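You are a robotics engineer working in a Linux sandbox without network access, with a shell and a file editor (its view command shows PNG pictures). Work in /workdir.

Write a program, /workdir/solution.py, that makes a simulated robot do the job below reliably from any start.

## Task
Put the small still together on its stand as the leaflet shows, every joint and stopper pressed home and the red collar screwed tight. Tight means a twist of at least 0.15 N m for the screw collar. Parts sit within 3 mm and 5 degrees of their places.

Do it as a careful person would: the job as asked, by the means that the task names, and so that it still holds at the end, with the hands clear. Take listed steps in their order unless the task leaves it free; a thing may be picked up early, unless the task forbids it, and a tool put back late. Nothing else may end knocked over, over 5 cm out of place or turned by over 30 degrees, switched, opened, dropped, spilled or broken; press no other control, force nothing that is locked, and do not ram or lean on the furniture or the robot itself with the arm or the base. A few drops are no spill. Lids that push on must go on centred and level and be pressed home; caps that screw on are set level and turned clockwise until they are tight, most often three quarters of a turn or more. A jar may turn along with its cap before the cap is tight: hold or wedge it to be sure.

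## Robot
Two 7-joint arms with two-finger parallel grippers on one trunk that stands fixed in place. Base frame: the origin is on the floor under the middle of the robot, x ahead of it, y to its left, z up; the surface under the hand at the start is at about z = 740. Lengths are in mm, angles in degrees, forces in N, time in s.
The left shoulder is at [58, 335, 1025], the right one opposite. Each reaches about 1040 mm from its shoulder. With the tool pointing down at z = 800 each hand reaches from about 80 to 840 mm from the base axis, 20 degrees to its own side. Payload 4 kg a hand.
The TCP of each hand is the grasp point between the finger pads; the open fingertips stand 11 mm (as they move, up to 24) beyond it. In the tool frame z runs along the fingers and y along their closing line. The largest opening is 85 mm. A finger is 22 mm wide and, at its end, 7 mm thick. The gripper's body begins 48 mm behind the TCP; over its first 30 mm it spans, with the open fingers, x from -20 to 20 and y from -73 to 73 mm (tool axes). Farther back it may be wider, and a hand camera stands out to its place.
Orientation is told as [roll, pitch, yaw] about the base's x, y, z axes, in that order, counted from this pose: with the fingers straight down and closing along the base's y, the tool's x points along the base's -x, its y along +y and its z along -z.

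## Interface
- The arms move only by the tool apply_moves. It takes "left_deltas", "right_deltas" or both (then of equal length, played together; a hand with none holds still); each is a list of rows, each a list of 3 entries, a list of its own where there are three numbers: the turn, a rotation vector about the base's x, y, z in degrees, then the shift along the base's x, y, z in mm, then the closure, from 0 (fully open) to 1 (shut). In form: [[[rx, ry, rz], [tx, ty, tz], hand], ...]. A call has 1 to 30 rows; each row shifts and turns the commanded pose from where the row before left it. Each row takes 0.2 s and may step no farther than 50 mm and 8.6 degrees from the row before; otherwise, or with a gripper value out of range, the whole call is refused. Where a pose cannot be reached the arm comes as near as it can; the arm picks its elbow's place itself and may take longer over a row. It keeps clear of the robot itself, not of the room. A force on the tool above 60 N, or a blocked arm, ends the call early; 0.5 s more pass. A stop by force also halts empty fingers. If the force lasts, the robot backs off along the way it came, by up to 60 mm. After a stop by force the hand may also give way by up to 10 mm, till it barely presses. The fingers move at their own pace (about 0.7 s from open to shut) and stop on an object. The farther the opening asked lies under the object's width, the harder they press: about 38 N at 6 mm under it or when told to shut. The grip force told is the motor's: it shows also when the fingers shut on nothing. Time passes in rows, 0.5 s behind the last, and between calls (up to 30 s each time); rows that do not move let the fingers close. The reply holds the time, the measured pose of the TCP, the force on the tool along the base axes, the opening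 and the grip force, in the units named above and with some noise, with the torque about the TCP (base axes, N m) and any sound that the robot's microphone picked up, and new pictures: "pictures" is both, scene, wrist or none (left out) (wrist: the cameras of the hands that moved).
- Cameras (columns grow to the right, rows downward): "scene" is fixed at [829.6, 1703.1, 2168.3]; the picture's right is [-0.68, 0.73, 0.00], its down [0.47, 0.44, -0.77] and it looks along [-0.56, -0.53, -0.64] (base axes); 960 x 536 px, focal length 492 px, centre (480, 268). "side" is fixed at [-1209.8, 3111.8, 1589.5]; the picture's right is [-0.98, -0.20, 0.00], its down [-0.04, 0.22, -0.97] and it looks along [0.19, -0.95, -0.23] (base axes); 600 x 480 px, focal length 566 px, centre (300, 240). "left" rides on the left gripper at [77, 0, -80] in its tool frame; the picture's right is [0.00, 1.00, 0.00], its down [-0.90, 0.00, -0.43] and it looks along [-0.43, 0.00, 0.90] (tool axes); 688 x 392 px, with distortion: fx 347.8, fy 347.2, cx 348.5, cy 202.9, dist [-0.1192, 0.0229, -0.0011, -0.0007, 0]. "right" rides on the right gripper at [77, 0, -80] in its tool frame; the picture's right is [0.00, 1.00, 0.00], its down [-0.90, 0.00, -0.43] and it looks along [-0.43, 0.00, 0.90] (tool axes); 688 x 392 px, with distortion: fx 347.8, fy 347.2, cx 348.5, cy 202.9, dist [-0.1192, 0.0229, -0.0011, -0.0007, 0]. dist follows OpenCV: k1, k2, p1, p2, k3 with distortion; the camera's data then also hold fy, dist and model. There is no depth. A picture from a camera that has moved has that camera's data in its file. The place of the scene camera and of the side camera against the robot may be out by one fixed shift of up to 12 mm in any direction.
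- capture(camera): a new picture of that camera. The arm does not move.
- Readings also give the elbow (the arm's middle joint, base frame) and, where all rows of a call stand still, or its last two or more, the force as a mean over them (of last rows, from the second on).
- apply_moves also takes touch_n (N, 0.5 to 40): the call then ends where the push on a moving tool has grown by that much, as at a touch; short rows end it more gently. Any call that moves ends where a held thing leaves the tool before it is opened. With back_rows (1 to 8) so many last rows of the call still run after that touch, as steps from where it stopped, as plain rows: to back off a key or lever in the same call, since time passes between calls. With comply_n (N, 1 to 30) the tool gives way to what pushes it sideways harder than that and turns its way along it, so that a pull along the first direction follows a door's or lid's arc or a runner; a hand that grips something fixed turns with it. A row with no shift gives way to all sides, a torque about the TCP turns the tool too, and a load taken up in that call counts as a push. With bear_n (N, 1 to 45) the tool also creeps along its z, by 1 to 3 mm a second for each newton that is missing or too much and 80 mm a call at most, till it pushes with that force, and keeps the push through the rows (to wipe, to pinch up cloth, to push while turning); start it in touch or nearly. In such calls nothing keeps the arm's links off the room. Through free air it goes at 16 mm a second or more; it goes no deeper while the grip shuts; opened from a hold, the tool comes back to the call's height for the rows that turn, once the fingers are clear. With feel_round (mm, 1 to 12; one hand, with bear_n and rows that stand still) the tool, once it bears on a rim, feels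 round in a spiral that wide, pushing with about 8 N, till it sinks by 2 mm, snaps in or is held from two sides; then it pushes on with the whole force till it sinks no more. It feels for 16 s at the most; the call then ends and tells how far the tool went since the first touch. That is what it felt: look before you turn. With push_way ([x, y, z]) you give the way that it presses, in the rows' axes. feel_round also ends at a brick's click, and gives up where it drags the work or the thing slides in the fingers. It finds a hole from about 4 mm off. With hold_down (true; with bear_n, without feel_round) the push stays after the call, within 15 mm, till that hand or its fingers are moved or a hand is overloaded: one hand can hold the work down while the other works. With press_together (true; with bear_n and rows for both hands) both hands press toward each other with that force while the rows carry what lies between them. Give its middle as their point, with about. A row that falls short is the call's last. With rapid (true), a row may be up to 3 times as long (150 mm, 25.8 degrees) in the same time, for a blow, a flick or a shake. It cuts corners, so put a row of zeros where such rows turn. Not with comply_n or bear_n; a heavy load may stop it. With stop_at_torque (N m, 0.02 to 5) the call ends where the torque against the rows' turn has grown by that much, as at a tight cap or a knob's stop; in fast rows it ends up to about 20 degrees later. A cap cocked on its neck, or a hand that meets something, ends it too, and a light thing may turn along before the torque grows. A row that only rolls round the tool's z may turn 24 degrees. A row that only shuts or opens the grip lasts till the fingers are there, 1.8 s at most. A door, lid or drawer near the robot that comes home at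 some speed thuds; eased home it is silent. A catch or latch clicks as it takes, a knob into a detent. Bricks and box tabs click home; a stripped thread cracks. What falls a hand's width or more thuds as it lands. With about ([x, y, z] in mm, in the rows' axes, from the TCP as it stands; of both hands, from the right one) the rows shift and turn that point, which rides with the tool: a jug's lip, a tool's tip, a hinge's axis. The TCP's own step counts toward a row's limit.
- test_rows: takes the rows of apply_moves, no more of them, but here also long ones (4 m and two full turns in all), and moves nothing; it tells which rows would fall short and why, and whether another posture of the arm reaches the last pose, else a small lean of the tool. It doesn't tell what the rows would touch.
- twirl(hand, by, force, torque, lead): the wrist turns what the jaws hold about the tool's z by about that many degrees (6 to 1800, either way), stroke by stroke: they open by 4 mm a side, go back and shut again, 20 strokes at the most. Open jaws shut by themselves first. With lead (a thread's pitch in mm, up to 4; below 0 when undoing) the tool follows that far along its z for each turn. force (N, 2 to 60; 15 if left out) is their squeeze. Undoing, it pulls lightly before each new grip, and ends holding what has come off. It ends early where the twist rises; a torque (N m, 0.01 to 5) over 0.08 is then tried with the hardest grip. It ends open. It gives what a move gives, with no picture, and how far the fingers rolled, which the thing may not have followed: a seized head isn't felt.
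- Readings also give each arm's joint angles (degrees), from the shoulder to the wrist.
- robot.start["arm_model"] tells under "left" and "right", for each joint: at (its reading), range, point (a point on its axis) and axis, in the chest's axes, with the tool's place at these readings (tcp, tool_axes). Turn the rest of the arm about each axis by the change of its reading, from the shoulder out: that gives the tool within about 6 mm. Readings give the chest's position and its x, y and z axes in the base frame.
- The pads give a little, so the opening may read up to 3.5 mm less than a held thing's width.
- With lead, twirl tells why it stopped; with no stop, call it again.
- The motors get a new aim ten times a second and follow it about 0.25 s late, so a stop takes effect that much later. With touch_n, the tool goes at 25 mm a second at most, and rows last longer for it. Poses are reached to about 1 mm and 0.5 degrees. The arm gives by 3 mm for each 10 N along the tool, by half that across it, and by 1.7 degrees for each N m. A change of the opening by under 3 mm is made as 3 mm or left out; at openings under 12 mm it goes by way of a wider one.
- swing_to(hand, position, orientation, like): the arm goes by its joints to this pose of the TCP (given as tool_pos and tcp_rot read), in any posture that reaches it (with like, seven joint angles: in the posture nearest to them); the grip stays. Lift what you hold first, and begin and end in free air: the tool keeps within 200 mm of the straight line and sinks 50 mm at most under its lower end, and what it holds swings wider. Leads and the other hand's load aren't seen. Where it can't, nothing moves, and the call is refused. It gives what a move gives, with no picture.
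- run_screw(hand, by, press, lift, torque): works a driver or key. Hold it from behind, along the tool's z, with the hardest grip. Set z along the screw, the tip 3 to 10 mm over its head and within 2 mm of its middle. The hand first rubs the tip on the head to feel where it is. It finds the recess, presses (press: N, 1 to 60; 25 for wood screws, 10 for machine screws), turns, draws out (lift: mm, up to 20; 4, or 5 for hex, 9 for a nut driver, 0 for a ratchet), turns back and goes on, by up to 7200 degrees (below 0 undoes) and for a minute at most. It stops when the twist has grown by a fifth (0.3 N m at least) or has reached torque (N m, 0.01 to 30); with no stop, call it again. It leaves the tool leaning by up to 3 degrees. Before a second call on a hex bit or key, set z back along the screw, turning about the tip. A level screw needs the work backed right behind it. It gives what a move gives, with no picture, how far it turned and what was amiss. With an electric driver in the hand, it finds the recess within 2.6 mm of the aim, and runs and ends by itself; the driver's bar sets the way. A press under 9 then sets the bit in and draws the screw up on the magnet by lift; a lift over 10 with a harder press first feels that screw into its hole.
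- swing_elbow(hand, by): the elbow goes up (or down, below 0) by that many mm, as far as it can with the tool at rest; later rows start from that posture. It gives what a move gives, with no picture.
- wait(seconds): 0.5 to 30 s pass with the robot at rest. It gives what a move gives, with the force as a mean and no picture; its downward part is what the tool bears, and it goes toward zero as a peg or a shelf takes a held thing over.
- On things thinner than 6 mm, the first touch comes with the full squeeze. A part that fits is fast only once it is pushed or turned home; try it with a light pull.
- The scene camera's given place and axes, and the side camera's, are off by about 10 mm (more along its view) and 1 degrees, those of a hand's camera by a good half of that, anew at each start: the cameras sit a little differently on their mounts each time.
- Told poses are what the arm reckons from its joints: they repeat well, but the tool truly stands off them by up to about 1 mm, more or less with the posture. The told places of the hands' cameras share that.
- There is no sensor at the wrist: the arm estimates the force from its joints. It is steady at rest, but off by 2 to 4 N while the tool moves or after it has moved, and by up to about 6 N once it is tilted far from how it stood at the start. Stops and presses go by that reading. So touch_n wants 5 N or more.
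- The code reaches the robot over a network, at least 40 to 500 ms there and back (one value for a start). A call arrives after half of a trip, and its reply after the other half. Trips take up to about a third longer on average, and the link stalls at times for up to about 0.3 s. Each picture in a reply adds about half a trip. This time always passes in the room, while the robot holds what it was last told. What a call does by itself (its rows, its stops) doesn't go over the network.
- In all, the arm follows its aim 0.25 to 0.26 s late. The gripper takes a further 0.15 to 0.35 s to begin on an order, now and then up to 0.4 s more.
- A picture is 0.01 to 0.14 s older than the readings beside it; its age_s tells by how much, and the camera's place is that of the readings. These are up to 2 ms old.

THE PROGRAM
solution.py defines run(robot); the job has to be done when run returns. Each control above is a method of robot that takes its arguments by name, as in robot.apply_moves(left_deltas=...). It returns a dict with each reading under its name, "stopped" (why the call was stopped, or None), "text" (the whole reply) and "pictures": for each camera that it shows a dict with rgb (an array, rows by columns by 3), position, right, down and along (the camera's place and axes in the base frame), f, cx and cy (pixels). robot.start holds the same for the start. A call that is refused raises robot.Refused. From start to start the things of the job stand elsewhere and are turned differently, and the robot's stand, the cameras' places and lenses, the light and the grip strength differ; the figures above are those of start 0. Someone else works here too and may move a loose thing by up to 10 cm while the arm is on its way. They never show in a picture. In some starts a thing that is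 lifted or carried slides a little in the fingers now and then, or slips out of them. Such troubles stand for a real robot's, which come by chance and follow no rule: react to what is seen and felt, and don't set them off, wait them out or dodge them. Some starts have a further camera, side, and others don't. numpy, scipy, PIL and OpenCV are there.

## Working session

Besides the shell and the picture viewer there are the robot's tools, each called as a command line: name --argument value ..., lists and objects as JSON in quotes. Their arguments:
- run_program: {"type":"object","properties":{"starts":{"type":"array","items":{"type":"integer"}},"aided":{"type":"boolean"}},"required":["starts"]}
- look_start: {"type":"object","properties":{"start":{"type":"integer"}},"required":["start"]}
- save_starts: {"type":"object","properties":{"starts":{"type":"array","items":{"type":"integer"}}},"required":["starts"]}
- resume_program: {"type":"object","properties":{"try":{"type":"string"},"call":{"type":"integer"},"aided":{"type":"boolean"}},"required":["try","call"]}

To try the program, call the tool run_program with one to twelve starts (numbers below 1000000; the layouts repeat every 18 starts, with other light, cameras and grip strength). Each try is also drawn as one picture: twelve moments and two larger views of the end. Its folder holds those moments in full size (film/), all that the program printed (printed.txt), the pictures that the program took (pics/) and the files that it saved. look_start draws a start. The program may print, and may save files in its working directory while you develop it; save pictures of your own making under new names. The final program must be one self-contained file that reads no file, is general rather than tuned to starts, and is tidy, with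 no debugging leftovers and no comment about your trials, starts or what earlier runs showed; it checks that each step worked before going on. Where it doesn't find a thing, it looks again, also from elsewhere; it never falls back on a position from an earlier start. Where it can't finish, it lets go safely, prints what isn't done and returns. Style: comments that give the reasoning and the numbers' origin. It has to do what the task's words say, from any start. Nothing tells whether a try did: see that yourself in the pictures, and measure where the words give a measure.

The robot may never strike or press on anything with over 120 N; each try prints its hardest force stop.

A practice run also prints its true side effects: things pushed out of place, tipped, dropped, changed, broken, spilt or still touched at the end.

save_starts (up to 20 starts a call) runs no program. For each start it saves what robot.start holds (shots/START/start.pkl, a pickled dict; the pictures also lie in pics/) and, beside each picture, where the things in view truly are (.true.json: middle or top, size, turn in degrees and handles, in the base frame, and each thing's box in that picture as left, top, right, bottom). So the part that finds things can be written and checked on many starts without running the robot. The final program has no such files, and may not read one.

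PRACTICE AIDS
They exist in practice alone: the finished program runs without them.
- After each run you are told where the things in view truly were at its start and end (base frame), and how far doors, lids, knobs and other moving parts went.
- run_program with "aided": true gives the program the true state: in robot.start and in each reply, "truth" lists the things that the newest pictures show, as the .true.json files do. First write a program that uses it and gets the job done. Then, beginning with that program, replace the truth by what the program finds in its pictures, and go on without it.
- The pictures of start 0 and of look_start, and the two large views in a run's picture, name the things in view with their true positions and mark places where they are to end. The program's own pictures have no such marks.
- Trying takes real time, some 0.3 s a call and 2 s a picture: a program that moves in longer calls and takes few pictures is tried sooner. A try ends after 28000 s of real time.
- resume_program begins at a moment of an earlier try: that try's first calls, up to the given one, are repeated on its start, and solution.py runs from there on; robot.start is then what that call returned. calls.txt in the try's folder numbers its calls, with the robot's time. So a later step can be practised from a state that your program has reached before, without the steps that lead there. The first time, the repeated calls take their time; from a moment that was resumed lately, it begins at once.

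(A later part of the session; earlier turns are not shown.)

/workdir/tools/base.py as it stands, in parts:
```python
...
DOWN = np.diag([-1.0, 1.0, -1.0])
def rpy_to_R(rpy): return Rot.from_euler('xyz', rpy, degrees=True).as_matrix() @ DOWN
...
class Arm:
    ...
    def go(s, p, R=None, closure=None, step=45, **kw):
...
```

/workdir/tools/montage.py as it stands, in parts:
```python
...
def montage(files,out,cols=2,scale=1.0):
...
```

View /workdir/tmp/m.png

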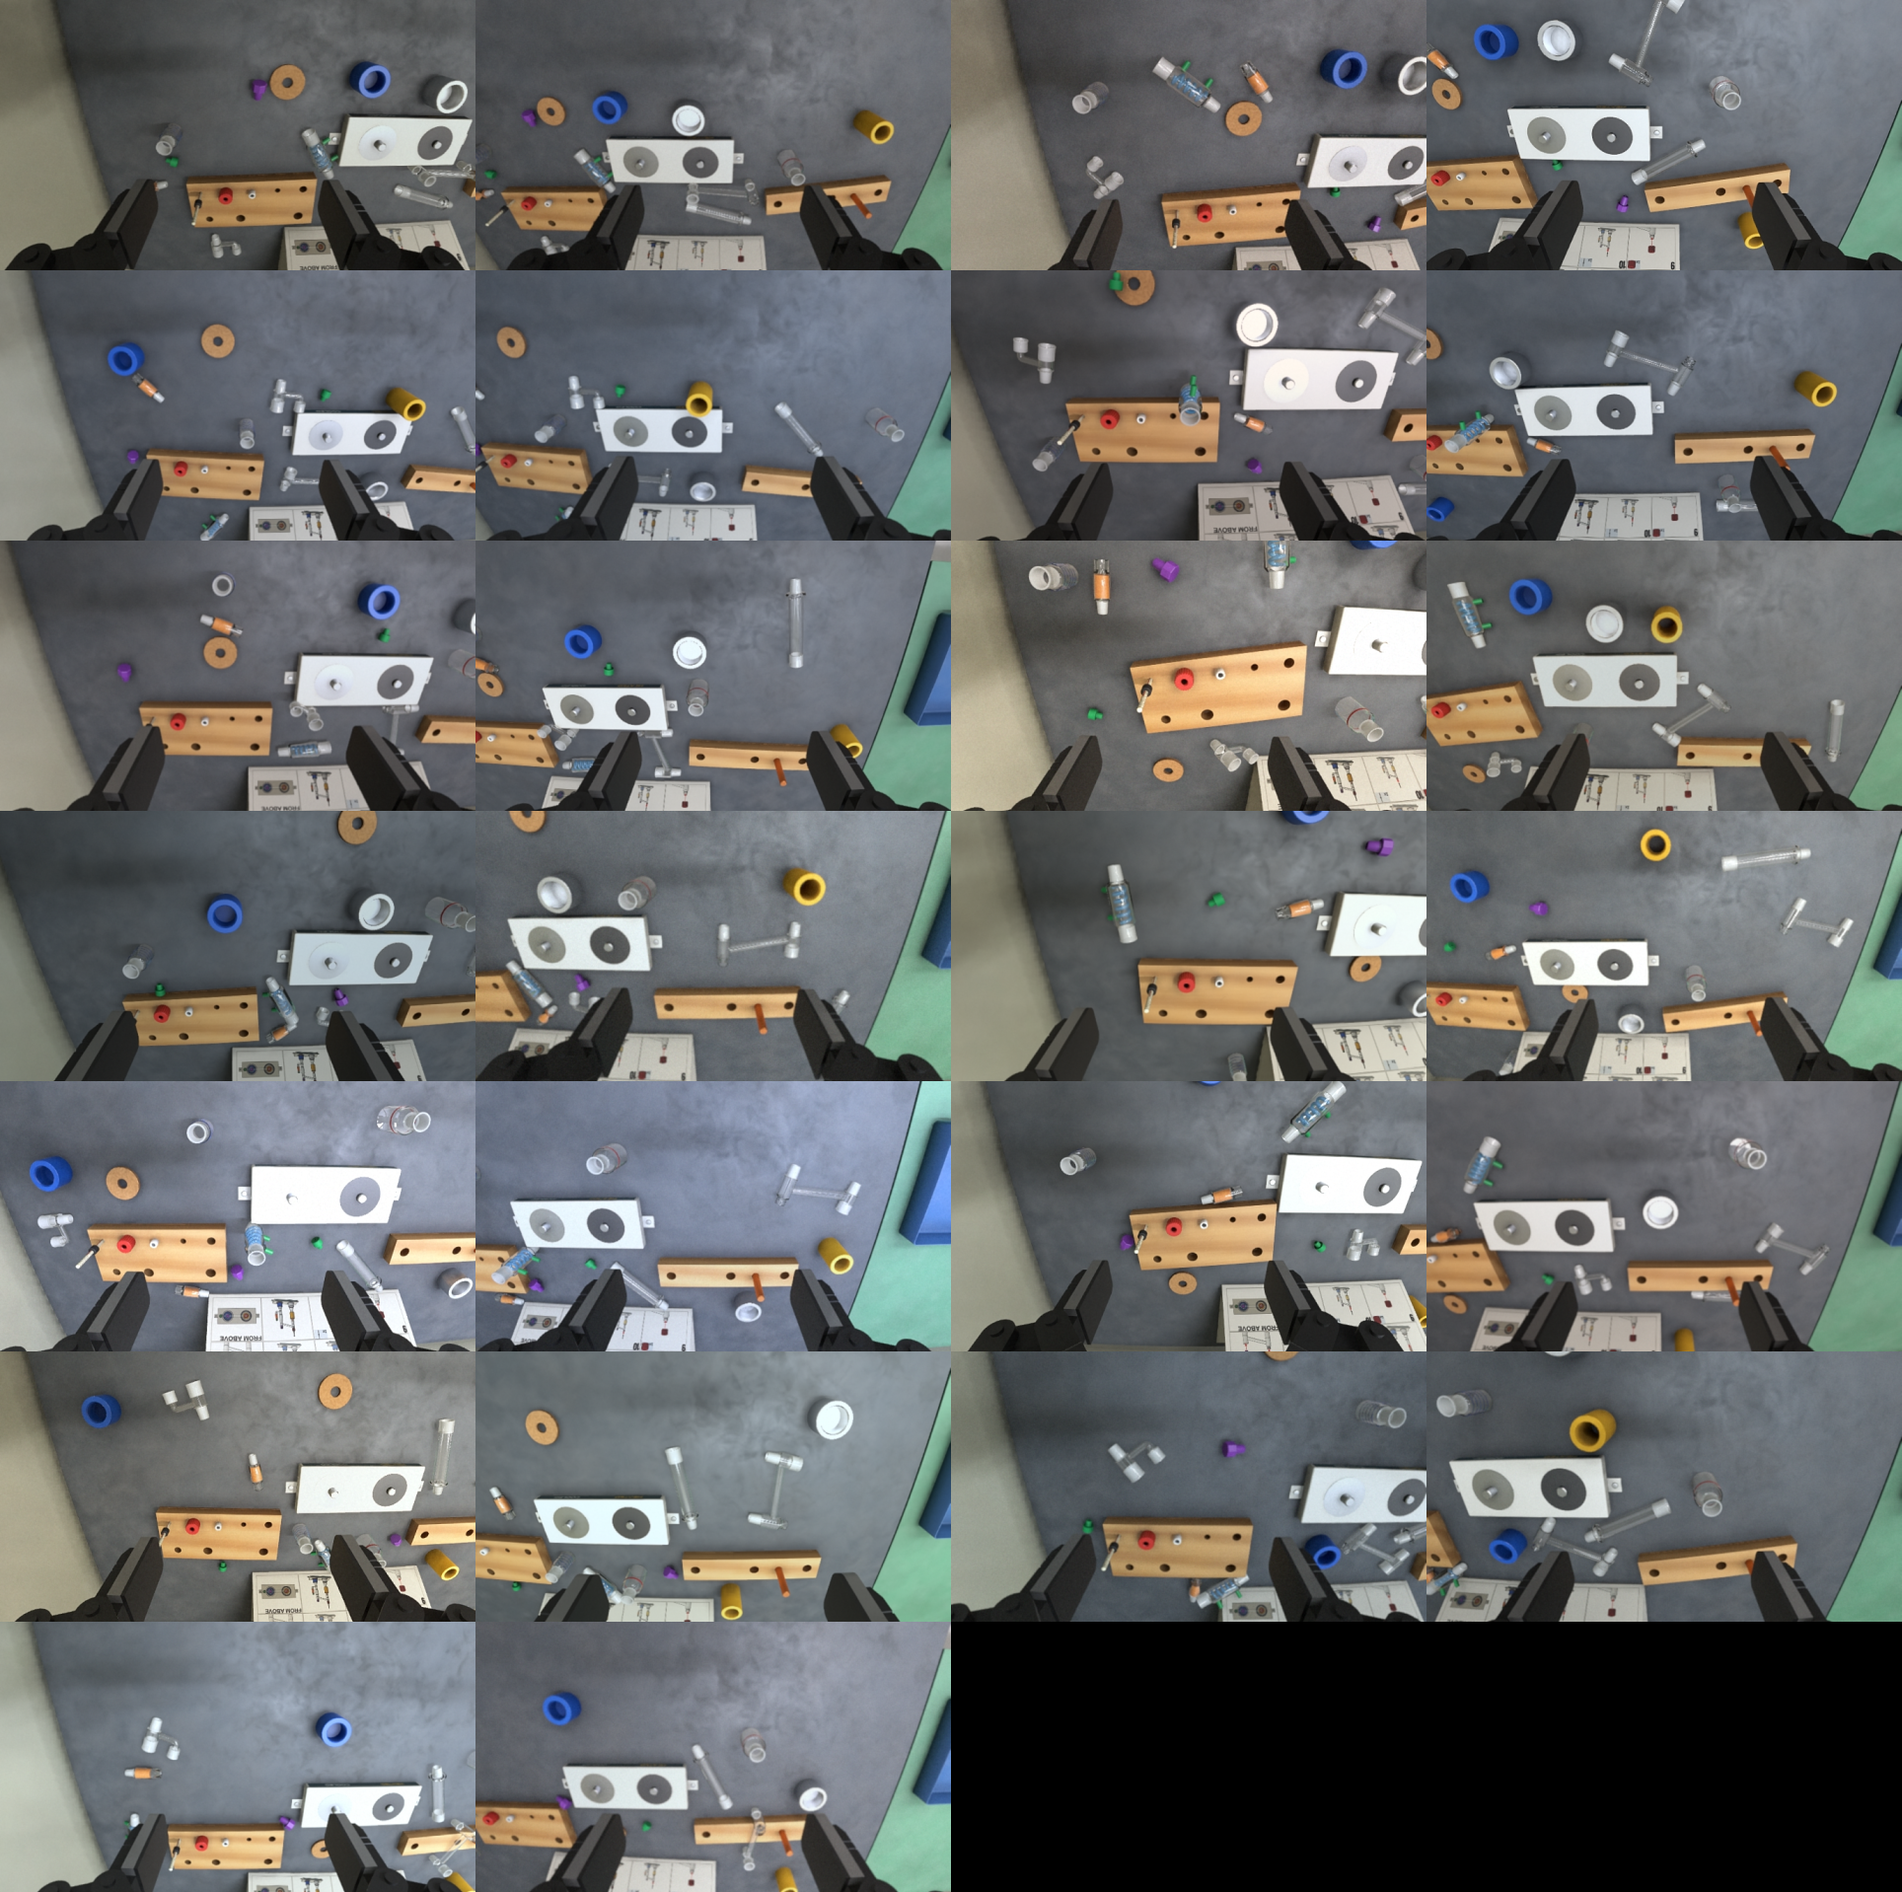

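View /workdir/tmp/m1.png

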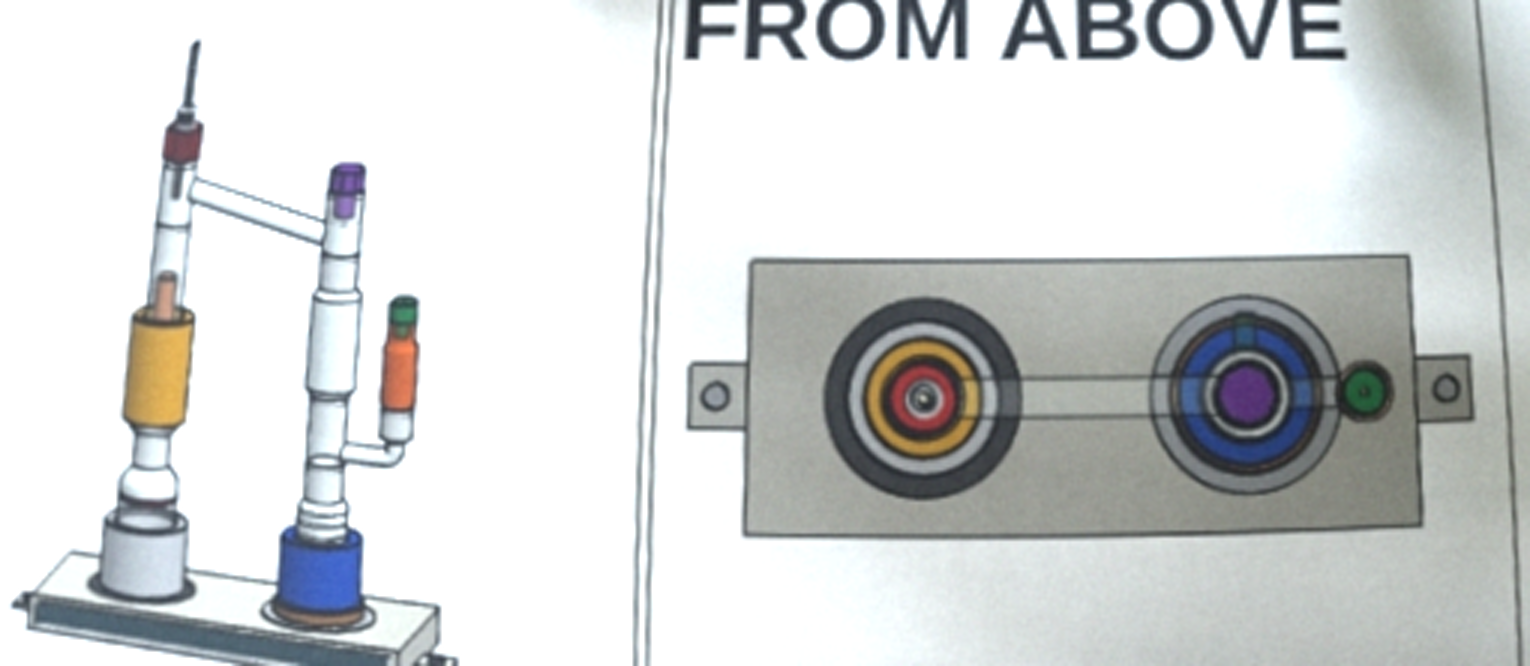

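```bash
cd /workdir; cat tools/base.py > solution.py; cat >> solution.py <<'EOF'
import time,pickle,json
def look_pose(target, dist, yaw, pitch):
    R=rpy_to_R([0,pitch,yaw])
    along=R@np.array([-0.43,0,0.903])
    ray=R@np.array([-0.40,0,0.916])
    c=np.asarray(target,float)-ray*dist
    return c-R@np.array([77,0,-80]),R
def run(robot):
    L, Rr = Arm(robot,'left'), Arm(robot,'right')
    T={}
    log=[]
    def shot(a,tag):
        r=robot.capture(camera=a.side); p=r['pictures'][a.side]
        for t in r['truth']: T[t['name']]=t
        log.append(dict(tag=tag,side=a.side,pic=p,p=a.p.copy(),R=a.R.copy(),q=a.r[a.side+'_joint angles'],gap=a.r[a.side+'_finger_gap']))
    for t in robot.start['truth']: T[t['name']]=t
    print(robot.test_rows(left_deltas=[[[0,0,90],[0,0,0],0],[[0,0,-200],[500,0,0],0]]))
    print(robot.test_rows(left_deltas=[[[0,0,-90],[0,0,0],0],[[0,0,-20],[50,0,0],0]]))
    shot(L,'s');shot(Rr,'s')
    T['stand']={'centre':[570,50,775]}
    T.setdefault('joint stopper',{'centre':[511,-192,751]})
    t0=time.time()
    for a,names in ((L,['heating block','lagging sleeve','boiling flask','fractionating column','copper gauze roll','still bridge','cooling block','stand']),(Rr,['vent adaptor','stand','vent plug','joint stopper','graduated receiver','cork mat','coil condenser','drying tube','sealing bush','screw collar','stem thermometer'])):
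        for n in names:
            c=np.array(T[n]['centre']); 
            d=190 if n not in('vent plug','joint stopper','sealing bush','screw collar','drying tube') else 150
            for yaw,pitch in ((0,20),(0,-25),(-60 if a is L else 60,-20)):
                if c[0]>690 and pitch>0: pitch=0
                p,R=look_pose(c,d,yaw,pitch)
                p[2]=max(p[2],885 if c[0]>600 and abs(c[1])>200 else 845)
                a.go([a.p[0],a.p[1],max(a.p[2],920)])
                r=a.go([p[0],p[1],max(p[2],920)],R)
                r=a.go(p,R)
                if np.linalg.norm(a.p-p)>3: print(n,yaw,pitch,a.p-p,[l for l in r['text'].split('\n') if 'reach' in l])
                shot(a,n)
        a.go([a.p[0],a.p[1],1000])
        a.go([450,450 if a is L else -450,1050],DOWN)
    print('real',time.time()-t0)
    pickle.dump((log,T),open('log.pkl','wb'))
EOF
```

```text
(no output)
```

run_program --starts '[0]' --aided true

```text
start 0: the program ran to its end; ended at 256 s after 236 calls; force stops 0; side effects: none; picture: runs/004_start0/film.png
truly, at the start (base frame, mm): heating block middle [490.0, 261.0, 760.0], turned -61.0 degrees; boiling flask middle [394.0, 89.0, 781.0], turned -167.0 degrees; copper gauze roll middle [655.0, 357.0, 788.0], turned -90.0 degrees; lagging sleeve middle [445.0, 388.0, 772.0], turned -128.0 degrees; cork mat middle [464.0, -322.0, 744.0], turned 90.0 degrees; cooling block middle [649.0, 62.0, 759.0], turned -50.0 degrees; graduated receiver middle [448.0, -227.0, 774.0], turned -18.0 degrees; sealing bush middle [637.0, -264.0, 773.0], turned -95.0 degrees; stem thermometer middle [629.0, -363.0, 796.0], turned -95.0 degrees; fractionating column middle [607.0, 213.0, 755.0], turned -85.0 degrees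; vent adaptor middle [498.0, -10.0, 770.0], turned 8.0 degrees; coil condenser middle [524.0, -450.0, 753.0], turned -36.0 degrees; drying tube middle [757.0, -388.0, 751.0], turned -37.0 degrees; vent plug middle [694.0, -84.0, 749.0], turned -67.0 degrees; still bridge middle [756.0, 270.0, 752.0], turned 11.0 degrees; screw collar middle [633.0, -314.0, 777.0], turned -95.0 degrees
truly, at the end (base frame, mm): heating block middle [490.0, 261.0, 760.0], turned -61.0 degrees; boiling flask middle [394.0, 89.0, 781.0], turned -167.0 degrees; copper gauze roll middle [655.0, 357.0, 788.0], turned -90.0 degrees; lagging sleeve middle [445.0, 388.0, 772.0], turned -128.0 degrees; cork mat middle [464.0, -322.0, 744.0], turned 90.0 degrees; cooling block middle [649.0, 62.0, 759.0], turned -50.0 degrees; graduated receiver middle [448.0, -227.0, 774.0], turned -18.0 degrees; sealing bush middle [637.0, -264.0, 773.0], turned -95.0 degrees; stem thermometer middle [629.0, -363.0, 796.0], turned -95.0 degrees; fractionating column middle [607.0, 213.0, 755.0], turned -85.0 degrees; vent adaptor middle [498.0, -10.0, 770.0], turned 8.0 degrees; coil condenser middle [524.0, -450.0, 753.0], turned -36.0 degrees; drying tube middle [757.0, -388.0, 751.0], turned -37.0 degrees; vent plug middle [694.0, -84.0, 749.0], turned -67.0 degrees; still bridge middle [756.0, 270.0, 752.0], turned 11.0 degrees; screw collar middle [633.0, -314.0, 777.0], turned -95.0 degrees
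e is now the measured one
stopped stopped in row 2 (right hand): the arm was blocked (upper arm on something outside); the commanded pose is now the measured one
coil condenser 60 -20 [-18.98805917  49.24067472  81.        ] []
stopped stopped in row 3 (right hand): the arm was blocked; the commanded pose is now the measured one
stopped stopped in row 2 (right hand): the arm was blocked (upper arm on something outside); the commanded pose is now the measured one
drying tube 0 0 [-227.4  -33.2   43.1] []
stopped stopped in row 3 (right hand): the arm was blocked (upper arm on something outside); the commanded pose is now the measured one
stopped stopped in row 1 (right hand): the arm was blocked (upper arm on something outside); the commanded pose is now the measured one
drying tube 60 -20 [-2.17140916 26.86721224 48.        ] []
sealing bush 0 20 [ 1.69326922 -3.4        13.        ] ['right hand out of reach, approached as far as the arm can: row 1 (row 1: joint 6, 7 at its end (1 is at the shoulder); short by 14.0 mm and 2.0 degrees)']
stopped stopped in row 6 (right hand): the arm was blocked; the commanded pose is now the measured one
stopped stopped in row 2 (right hand): the arm was blocked (upper arm on something outside); the commanded pose is now the measured one
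sealing bush 60 -20 [-3.77140916 33.96721224 41.8       ] ['right hand out of reach, approached as far as the arm can: row 2 (row 2: joint 7 at its end (1 is at the shoulder); short by 7.0 mm and 3.0 degrees)']
stopped stopped in row 5 (right hand): the arm was blocked (upper arm on something outside); the commanded pose is now the measured one
stopped stopped in row 2 (right hand): the arm was blocked (upper arm on something outside); the commanded pose is now the measured one
screw collar 60 -20 [-4.47140916 14.66721224 36.3       ] []
stopped stopped in row 6 (right hand): the arm was blocked; the commanded pose is now the measured one
stopped stopped in row 2 (right hand): the arm was blocked (upper arm on something outside); the commanded pose is now the measured one
stem thermometer 0 -25 [17.43671355 16.4        24.9       ] []
stopped stopped in row 3 (right hand): the arm was blocked (upper arm on something outside); the commanded pose is now the measured one
stopped stopped in row 2 (right hand): the arm was blocked (upper arm on something outside); the commanded pose is now the measured one
stem thermometer 60 -20 [-1.48805917 49.84067472 42.1       ] []
real 284.4435541629791
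```

```bash
cd /workdir; ls runs/*/ | tail -12; cat runs/004*/printed.txt | cut -c1-900
```

```text
pics
printed.txt
solution.py

runs/004_start0/:
calls.txt
film
film.png
log.pkl
pics
printed.txt
solution.py
{'stopped': None, 'text': 'left hand would fall short: row 2 (row 2: joint 4 at its end (1 is at the shoulder); short by 297.0 mm and 119.0 degrees; no clear posture reaches the last pose from here)', 'left hand would fall short': 'row 2 (row 2: joint 4 at its end (1 is at the shoulder); short by 297.0 mm and 119.0 degrees; no clear posture reaches the last pose from here)', 'truth': [{'name': 'heating block', 'centre': [490.0, 261.0, 760.0], 'size': [57.0, 57.0, 40.0], 'yaw': -61.0, 'tilt': 0, 'foot_top_z': [740.0, 780.0]}, {'name': 'boiling flask', 'centre': [394.0, 89.0, 781.0], 'size': [40.0, 40.0, 82.0], 'yaw': -167.0, 'tilt': 0, 'foot_top_z': [740.0, 822.0]}, {'name': 'copper gauze roll', 'centre': [655.0, 357.0, 788.0], 'size': [14.0, 14.0, 88.0], 'yaw': -90.0, 'tilt': 0, 'foot_top_z': [744.0, 832.0]}, {'name': 'lagging sleeve', 'centre': [445.0, 388.0, 772.0], 'size': [44.0, 44.0
{'stopped': None, 'text': 'left hand would fall short: row 1, 2 (row 1: joint 6, 7 at its end (1 is at the shoulder); short by 1.0 mm and 32.0 degrees; another posture of the arm reaches the last pose)', 'left hand would fall short': 'row 1, 2 (row 1: joint 6, 7 at its end (1 is at the shoulder); short by 1.0 mm and 32.0 degrees; another posture of the arm reaches the last pose)', 'truth': [{'name': 'heating block', 'centre': [490.0, 261.0, 760.0], 'size': [57.0, 57.0, 40.0], 'yaw': -61.0, 'tilt': 0, 'foot_top_z': [740.0, 780.0]}, {'name': 'boiling flask', 'centre': [394.0, 89.0, 781.0], 'size': [40.0, 40.0, 82.0], 'yaw': -167.0, 'tilt': 0, 'foot_top_z': [740.0, 822.0]}, {'name':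 'copper gauze roll', 'centre': [655.0, 357.0, 788.0], 'size': [14.0, 14.0, 88.0], 'yaw': -90.0, 'tilt': 0, 'foot_top_z': [744.0, 832.0]}, {'name': 'lagging sleeve', 'centre': [445.0, 388.0, 772.0], 'size': [44.0
lagging sleeve -60 -20 [-3.28805917 -3.74067472 49.7892858 ] ['left hand out of reach, approached as far as the arm can: row 1 (row 1: joint 6, 7 at its end (1 is at the shoulder); short by 20.0 mm and 2.0 degrees)']
fractionating column -60 -20 [-1.28805917 -0.44067472 31.5       ] ['left hand out of reach, approached as far as the arm can: row 1 (row 1: joint 7 at its end (1 is at the shoulder); short by 32.0 mm and 3.0 degrees)']
copper gauze roll 0 20 [-11.4032669 -10.1        25.2      ] ['left hand out of reach, approached as far as the arm can: row 1 (row 1: joint 6, 7 at its end (1 is at the shoulder); short by 30.0 mm and 6.0 degrees)']
copper gauze roll -60 -20 [-7.58805917 -8.84067472 35.5       ] ['left hand out of reach, approached as far as the arm can: row 1 (row 1: joint 7 at its end (1 is at the shoulder); short by 12.0 mm and 7.0 degrees)']
still bridge -60 -20 [ -9.08805917 -10.34067472  34.9       ] ['left hand out of reach, approached as far as the arm can: row 1 (row 1: joint 7 at its end (1 is at the shoulder); short by 9.0 mm and 6.0 degrees)']
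cooling block 0 20 [11.4967331  62.7        68.67332608] ['left hand out of reach, approached as far as the arm can: row 1 (row 1: joint 4 at its end (1 is at the shoulder); short by 28.0 mm and 5.0 degrees)']
stand 0 20 [-16.7032669  -12.5         55.97332608] ['right hand out of reach, approached as far as the arm can: row 1 (row 1: joint 4, 6 at its end (1 is at the shoulder); short by 29.0 mm and 5.0 degrees)']
vent plug 60 -20 [-1.07140916  0.36721224 70.9       ] ['right hand out of reach, approached as far as the arm can: row 1 (row 1: joint 7 at its end (1 is at the shoulder); short by 33.0 mm and 4.0 degrees)']
stopped stopped in row 6 (right hand): the arm was blocked (upper arm on something outside); the commanded pose is now the measured one
stopped stopped in row 3 (right hand): the arm was blocked; the commanded pose is now the measured one
joint stopper 60 -20 [-2.27140916 11.36721224 65.7       ] []
stopped stopped in row 5 (right hand): the arm was blocked (upper arm on something outside); the commanded pose is now the measured one
stopped stopped in row 3 (right hand): the arm was blocked (upper arm on something outside); the commanded pose is now the measured one
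graduated receiver 60 -20 [-9.38805917  9.14067472 50.7892858 ] []
stopped stopped in row 3 (right hand): the arm was blocked (upper arm on something outside); the commanded pose is now the measured one
stopped stopped in row 2 (right hand): the arm was blocked (upper arm on something outside); the commanded pose is now the measured one
cork mat 60 -20 [-18.18805917  17.14067472  70.1       ] []
stopped stopped in row 2 (right hand): the arm was blocked (upper arm on something outside); the commanded pose is now the measured one
stopped stopped in row 3 (right hand): the arm was blocked; the commanded pose is now the measured one
coil condenser 0 20 [-101.3032669   88.8         73.4      ] []
stopped stopped in row 2 (right hand): the arm was blocked (upper arm on something outside); the commanded pose is now the measured one
stopped stopped in row 3 (right hand): the arm was blocked (upper arm on something outside); the commanded pose is now the measured one
coil condenser 0 -25 [-1.36328645 21.3        31.7       ] []
stopped stopped in row 2 (right hand): the arm was blocked (upper arm on something outside); the commanded pose is now the measured one
stopped stopped in row 2 (right hand): the arm was blocked (upper arm on something outside); the commanded pose is now the measured one
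coil condenser 60 -20 [-18.98805917  49.24067472  81.        ] []
stopped stopped in row 3 (right hand): the arm was blocked; the commanded pose is now the measured one
stopped stopped in row 2 (right hand): the arm was blocked (upper arm on something outside); the commanded pose is now the measured one
drying tube 0 0 [-227.4  -33.2   43.1] []
stopped stopped in row 3 (right hand): the arm was blocked (upper arm on something outside); the commanded pose is now the measured one
stopped stopped in row 1 (right hand): the arm was blocked (upper arm on something outside); the commanded pose is now the measured one
drying tube 60 -20 [-2.17140916 26.86721224 48.        ] []
sealing bush 0 20 [ 1.69326922 -3.4        13.        ] ['right hand out of reach, approached as far as the arm can: row 1 (row 1: joint 6, 7 at its end (1 is at the shoulder); short by 14.0 mm and 2.0 degrees)']
stopped stopped in row 6 (right hand): the arm was blocked; the commanded pose is now the measured one
stopped stopped in row 2 (right hand): the arm was blocked (upper arm on something outside); the commanded pose is now the measured one
sealing bush 60 -20 [-3.77140916 33.96721224 41.8       ] ['right hand out of reach, approached as far as the arm can: row 2 (row 2: joint 7 at its end (1 is at the shoulder); short by 7.0 mm and 3.0 degrees)']
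stopped stopped in row 5 (right hand): the arm was blocked (upper arm on something outside); the commanded pose is now the measured one
stopped stopped in row 2 (right hand): the arm was blocked (upper arm on something outside); the commanded pose is now the measured one
screw collar 60 -20 [-4.47140916 14.66721224 36.3       ] []
stopped stopped in row 6 (right hand): the arm was blocked; the commanded pose is now the measured one
stopped stopped in row 2 (right hand): the arm was blocked (upper arm on something outside); the commanded pose is now the measured one
stem thermometer 0 -25 [17.43671355 16.4        24.9       ] []
stopped stopped in row 3 (right hand): the arm was blocked (upper arm on something outside); the commanded pose is now the measured one
stopped stopped in row 2 (right hand): the arm was blocked (upper arm on something outside); the commanded pose is now the measured one
stem thermometer 60 -20 [-1.48805917 49.84067472 42.1       ] []
real 284.4435541629791
```

View /workdir/runs/004_start0/film.png

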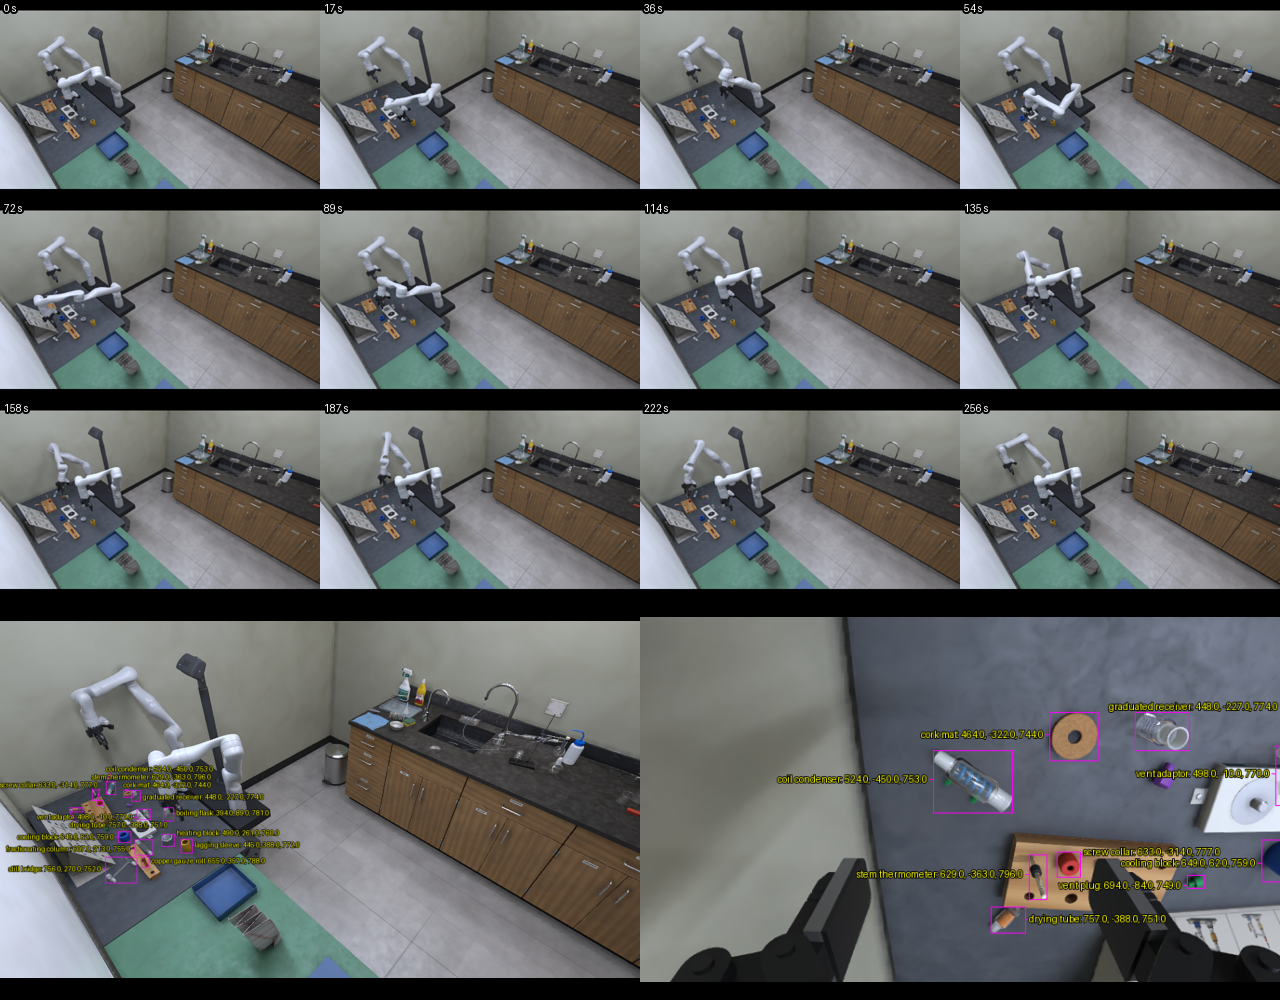

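```bash
cd /workdir; ls runs/004_start0/film; python3 - <<'EOF'
import pickle,numpy as np
log,T=pickle.load(open('runs/004_start0/log.pkl','rb'))
for i,l in enumerate(log): print(i,l['tag'],l['side'],l['p'],l['q'])
for n in T:
    if n in ('stand','leaflet','joint stopper') or 'size' not in T[n]: print(n,T[n])
print(list(T))
EOF
```

```text
00_0s.png
01_17s.png
02_36s.png
03_54s.png
04_72s.png
05_89s.png
06_114s.png
07_135s.png
08_158s.png
09_187s.png
10_222s.png
11_256s.png
0 s left [536.6 279.6 992.3] [-26.4, 37.0, -57.4, 81.9, 31.1, 78.0, 147.9]
1 s right [ 483.7 -247.3 1054.3] [-28.4, 29.0, -63.6, 83.2, 25.9, 83.6, 144.9]
2 heating block left [523.  260.8 847.7] [-16.3, 57.2, -49.2, 74.7, 32.2, 83.6, 147.0]
3 heating block left [450.8 261.  845. ] [-11.3, 25.3, -33.3, 136.1, 97.7, 20.5, 69.9]
4 heating block left [474.7 286.7 848.8] [-52.6, 80.4, -102.0, 118.0, 78.6, 76.0, 172.6]
5 lagging sleeve left [477.3 387.9 859.1] [-41.0, 69.0, -80.7, 85.0, 55.3, 98.3, 138.6]
6 lagging sleeve left [406.7 387.6 857.9] [-68.5, 57.9, -93.9, 142.0, 92.9, 61.2, 98.2]
7 lagging sleeve left [426.1 411.3 910.5] [-56.6, 98.7, -139.0, 116.1, 75.6, 117.4, 175.4]
8 boiling flask left [426.7  89.2 869.2] [-7.6, 73.0, -87.9, 83.3, 53.4, 94.8, 103.9]
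9 boiling flask left [355.3  87.9 867.5] [4.5, 49.8, -81.2, 129.6, 82.0, 75.3, 49.1]
10 boiling flask left [377.4 116.3 869.9] [-25.0, 70.7, -102.8, 129.5, 82.3, 73.7, 131.4]
11 fractionating column left [639.5 212.4 884.3] [-0.9, 74.6, -69.7, 27.2, 56.1, 113.1, 153.4]
12 fractionating column left [568.8 213.2 885.4] [-26.1, 48.5, -70.6, 110.5, 80.9, 55.5, 97.7]
13 fractionating column left [590.1 239.6 916.5] [-30.6, 90.8, -124.3, 93.2, 90.9, 104.0, 175.5]
14 copper gauze roll left [676.7 346.9 910.2] [-7.3, 75.6, -82.7, 15.3, 76.4, 118.2, 175.6]
15 copper gauze roll left [616.8 356.2 884.8] [-46.6, 62.7, -84.2, 104.4, 86.4, 64.8, 118.9]
16 copper gauze roll left [631.8 375.2 920.5] [-46.2, 84.7, -115.0, 88.2, 87.6, 93.5, 175.5]
17 still bridge left [757.  269.9 884.6] [-3.3, 78.2, -95.4, 21.0, 90.7, 103.2, 162.0]
18 still bridge left [717.5 270.8 886.3] [-27.3, 80.5, -100.1, 83.1, 102.6, 87.1, 124.0]
19 still bridge left [731.3 286.7 919.9] [-29.4, 81.6, -108.4, 68.9, 91.0, 88.2, 175.4]
20 cooling block left [693.6 124.7 915.7] [15.5, 75.6, -94.1, 4.3, 88.9, 112.2, 168.6]
21 cooling block left [609.8  62.  845. ] [-4.8, 72.1, -83.0, 92.2, 97.2, 81.2, 91.3]
22 cooling block left [633.2  88.9 847.9] [-16.7, 83.8, -99.5, 82.3, 87.8, 80.5, 173.4]
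23 stand left [602.9  50.  863.6] [15.2, 75.4, -59.4, 22.7, 44.5, 108.8, 142.8]
24 stand left [532.2  49.8 860.9] [11.1, 41.9, -43.8, 103.6, 70.5, 47.1, 85.3]
25 stand left [554.6  76.6 864.6] [-17.2, 56.8, -70.1, 96.9, 61.0, 49.9, 170.4]
26 vent adaptor right [531.6 -10.  858.5] [14.0, 66.3, -48.9, 47.3, 29.7, 93.8, 132.6]
27 vent adaptor right [459.6  -9.4 855.8] [28.5, 36.2, -31.1, 108.5, 64.1, 42.2, 76.9]
28 vent adaptor right [481.3 -36.2 858.6] [-9.0, 47.1, -60.9, 107.0, 57.2, 38.1, 160.7]
29 stand right [586.4  37.5 919. ] [30.0, 74.4, -45.9, 3.6, 35.7, 115.4, 152.5]
30 stand right [531.   50.5 860.9] [28.5, 45.4, -33.5, 89.4, 60.5, 50.4, 88.9]
31 stand right [555.6  22.6 863.1] [-0.5, 54.9, -59.7, 87.5, 54.1, 47.6, 169.2]
32 vent plug right [711.4 -84.2 845.3] [12.0, 70.8, -43.9, 29.9, 41.1, 87.1, 147.7]
33 vent plug right [685.  -83.6 844.3] [7.3, 52.0, -36.1, 80.3, 60.0, 45.3, 112.6]
34 vent plug right [691.1 -86.8 915.9] [-10.6, 81.6, -108.2, 66.6, 91.5, 89.4, 175.0]
35 joint stopper right [ 547.3 -192.1  844.8] [-12.8, 72.4, -75.3, 64.7, 53.0, 98.2, 131.3]
36 joint stopper right [ 502.4 -191.2  845. ] [-21.8, 52.8, -73.4, 123.0, 92.4, 61.1, 77.1]
37 joint stopper right [ 506.9 -183.8  910.7] [-37.1, 52.1, -86.0, 114.8, 71.7, 54.6, 146.6]
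38 graduated receiver right [ 481.1 -226.1  861.5] [-20.9, 62.3, -69.0, 82.3, 42.8, 88.0, 130.2]
39 graduated receiver right [ 409.1 -226.8  859.5] [-19.7, 28.7, -59.3, 139.0, 89.7, 37.2, 67.1]
40 graduated receiver right [ 423.  -244.9  913.5] [-53.0, 35.0, -86.5, 130.8, 64.7, 39.4, 139.0]
41 cork mat right [ 497.8 -321.9  844.8] [-28.1, 59.6, -60.0, 81.7, 41.0, 85.4, 144.3]
42 cork mat right [ 424.9 -322.1  845. ] [-43.4, 33.5, -61.6, 141.4, 102.3, 32.6, 76.5]
43 cork mat right [ 430.2 -331.9  915.1] [-68.7, 31.6, -84.6, 132.3, 62.9, 33.5, 137.4]
44 coil condenser right [ 455.8 -361.2  918.4] [-61.9, 33.3, -77.8, 121.5, 52.7, 44.2, 147.7]
45 coil condenser right [ 483.8 -428.7  876.7] [-60.6, 33.3, -60.4, 125.5, 69.3, 27.3, 134.4]
46 coil condenser right [ 489.4 -427.8  926. ] [-67.7, 29.9, -69.3, 120.5, 52.4, 32.7, 157.9]
47 drying tube right [ 546.6 -421.2  928.1] [-53.9, 34.2, -61.2, 107.9, 48.1, 41.5, 159.3]
48 drying tube right [ 748.9 -386.6  884.4] [-29.4, 53.4, -48.2, 76.0, 53.1, 45.3, 150.8]
49 drying tube right [ 753.  -364.3  933. ] [-33.5, 57.6, -64.7, 68.7, 55.3, 58.0, 173.5]
50 sealing bush right [ 674.3 -267.4  898. ] [4.3, 72.9, -9.4, 9.7, 7.0, 115.5, 174.4]
51 sealing bush right [ 629.6 -263.8  884.9] [-4.3, 33.0, -18.7, 102.3, 34.9, 25.0, 141.1]
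52 sealing bush right [ 631.4 -233.2  926.8] [-34.4, 55.1, -76.6, 90.4, 60.0, 58.1, 173.1]
53 screw collar right [ 669.  -314.4  885.2] [-1.7, 75.4, -43.4, 10.8, 40.0, 116.7, 173.9]
54 screw collar right [ 624.9 -314.   885.6] [-27.7, 38.9, -45.5, 103.5, 58.9, 33.5, 128.6]
55 screw collar right [ 626.7 -302.5  921.3] [-39.6, 46.1, -64.3, 94.9, 49.6, 46.4, 173.0]
56 stem thermometer right [ 662.3 -362.7  885.1] [-8.7, 73.5, -51.4, 19.2, 46.8, 113.8, 173.4]
57 stem thermometer right [ 607.6 -346.6  909.9] [-38.2, 47.4, -64.9, 92.8, 55.1, 58.5, 141.1]
58 stem thermometer right [ 611.9 -340.2  927.1] [-39.8, 46.0, -66.0, 92.4, 52.3, 56.9, 155.0]
stand {'centre': [570, 50, 775]}
joint stopper {'centre': [511, -192, 751]}
['heating block', 'boiling flask', 'copper gauze roll', 'lagging sleeve', 'cork mat', 'cooling block', 'graduated receiver', 'sealing bush', 'stem thermometer', 'fractionating column', 'vent adaptor', 'coil condenser', 'drying tube', 'vent plug', 'still bridge', 'screw collar', 'stand', 'joint stopper']
```

```bash
cd /workdir; cat > tools/cam.py <<'EOF'
import numpy as np,cv2
def project(pic,P):
    P=np.asarray(P,float); d=P-pic['position']
    x=d@pic['right'];y=d@pic['down'];z=d@pic['along']
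    x=x/z;y=y/z
    k1,k2,p1,p2,k3=pic.get('dist',np.zeros(5))
    r2=x*x+y*y;g=1+k1*r2+k2*r2*r2
    xd=x*g+2*p1*x*y+p2*(r2+2*x*x);yd=y*g+p1*(r2+2*y*y)+2*p2*x*y
    return np.stack([pic['cx']+pic['f']*xd,pic['cy']+pic.get('fy',pic['f'])*yd],-1)
def crop(pic,c,half,size=480):
    uv=project(pic,c); d=np.linalg.norm(np.asarray(c)-pic['position']); h=half*pic['f']/d
    s=size/(2*h)
    M=np.array([[-s,0,size/2+s*uv[0]],[0,-s,size/2+s*uv[1]]])
    return cv2.warpAffine(pic['rgb'][...,::-1].copy(),M,(size,size),flags=cv2.INTER_CUBIC)
EOF
python3 - <<'EOF'
import pickle,numpy as np,sys,cv2
sys.path.insert(0,'tools')
from cam import *;from montage import montage
log,T=pickle.load(open('runs/004_start0/log.pkl','rb'))
def m(names,out):
    ims=[]
    for n,h in names:
        for l in log:
            if l['tag']==n: ims.append(crop(l['pic'],T[n]['centre'],h,420))
    montage(ims,out,3)
m([('boiling flask',60),('fractionating column',90),('still bridge',90),('vent adaptor',55)],'tmp/m1.png')
m([('heating block',45),('graduated receiver',50),('coil condenser',70),('drying tube',50)],'tmp/m2.png')
EOF
```

```text
(no output)
```

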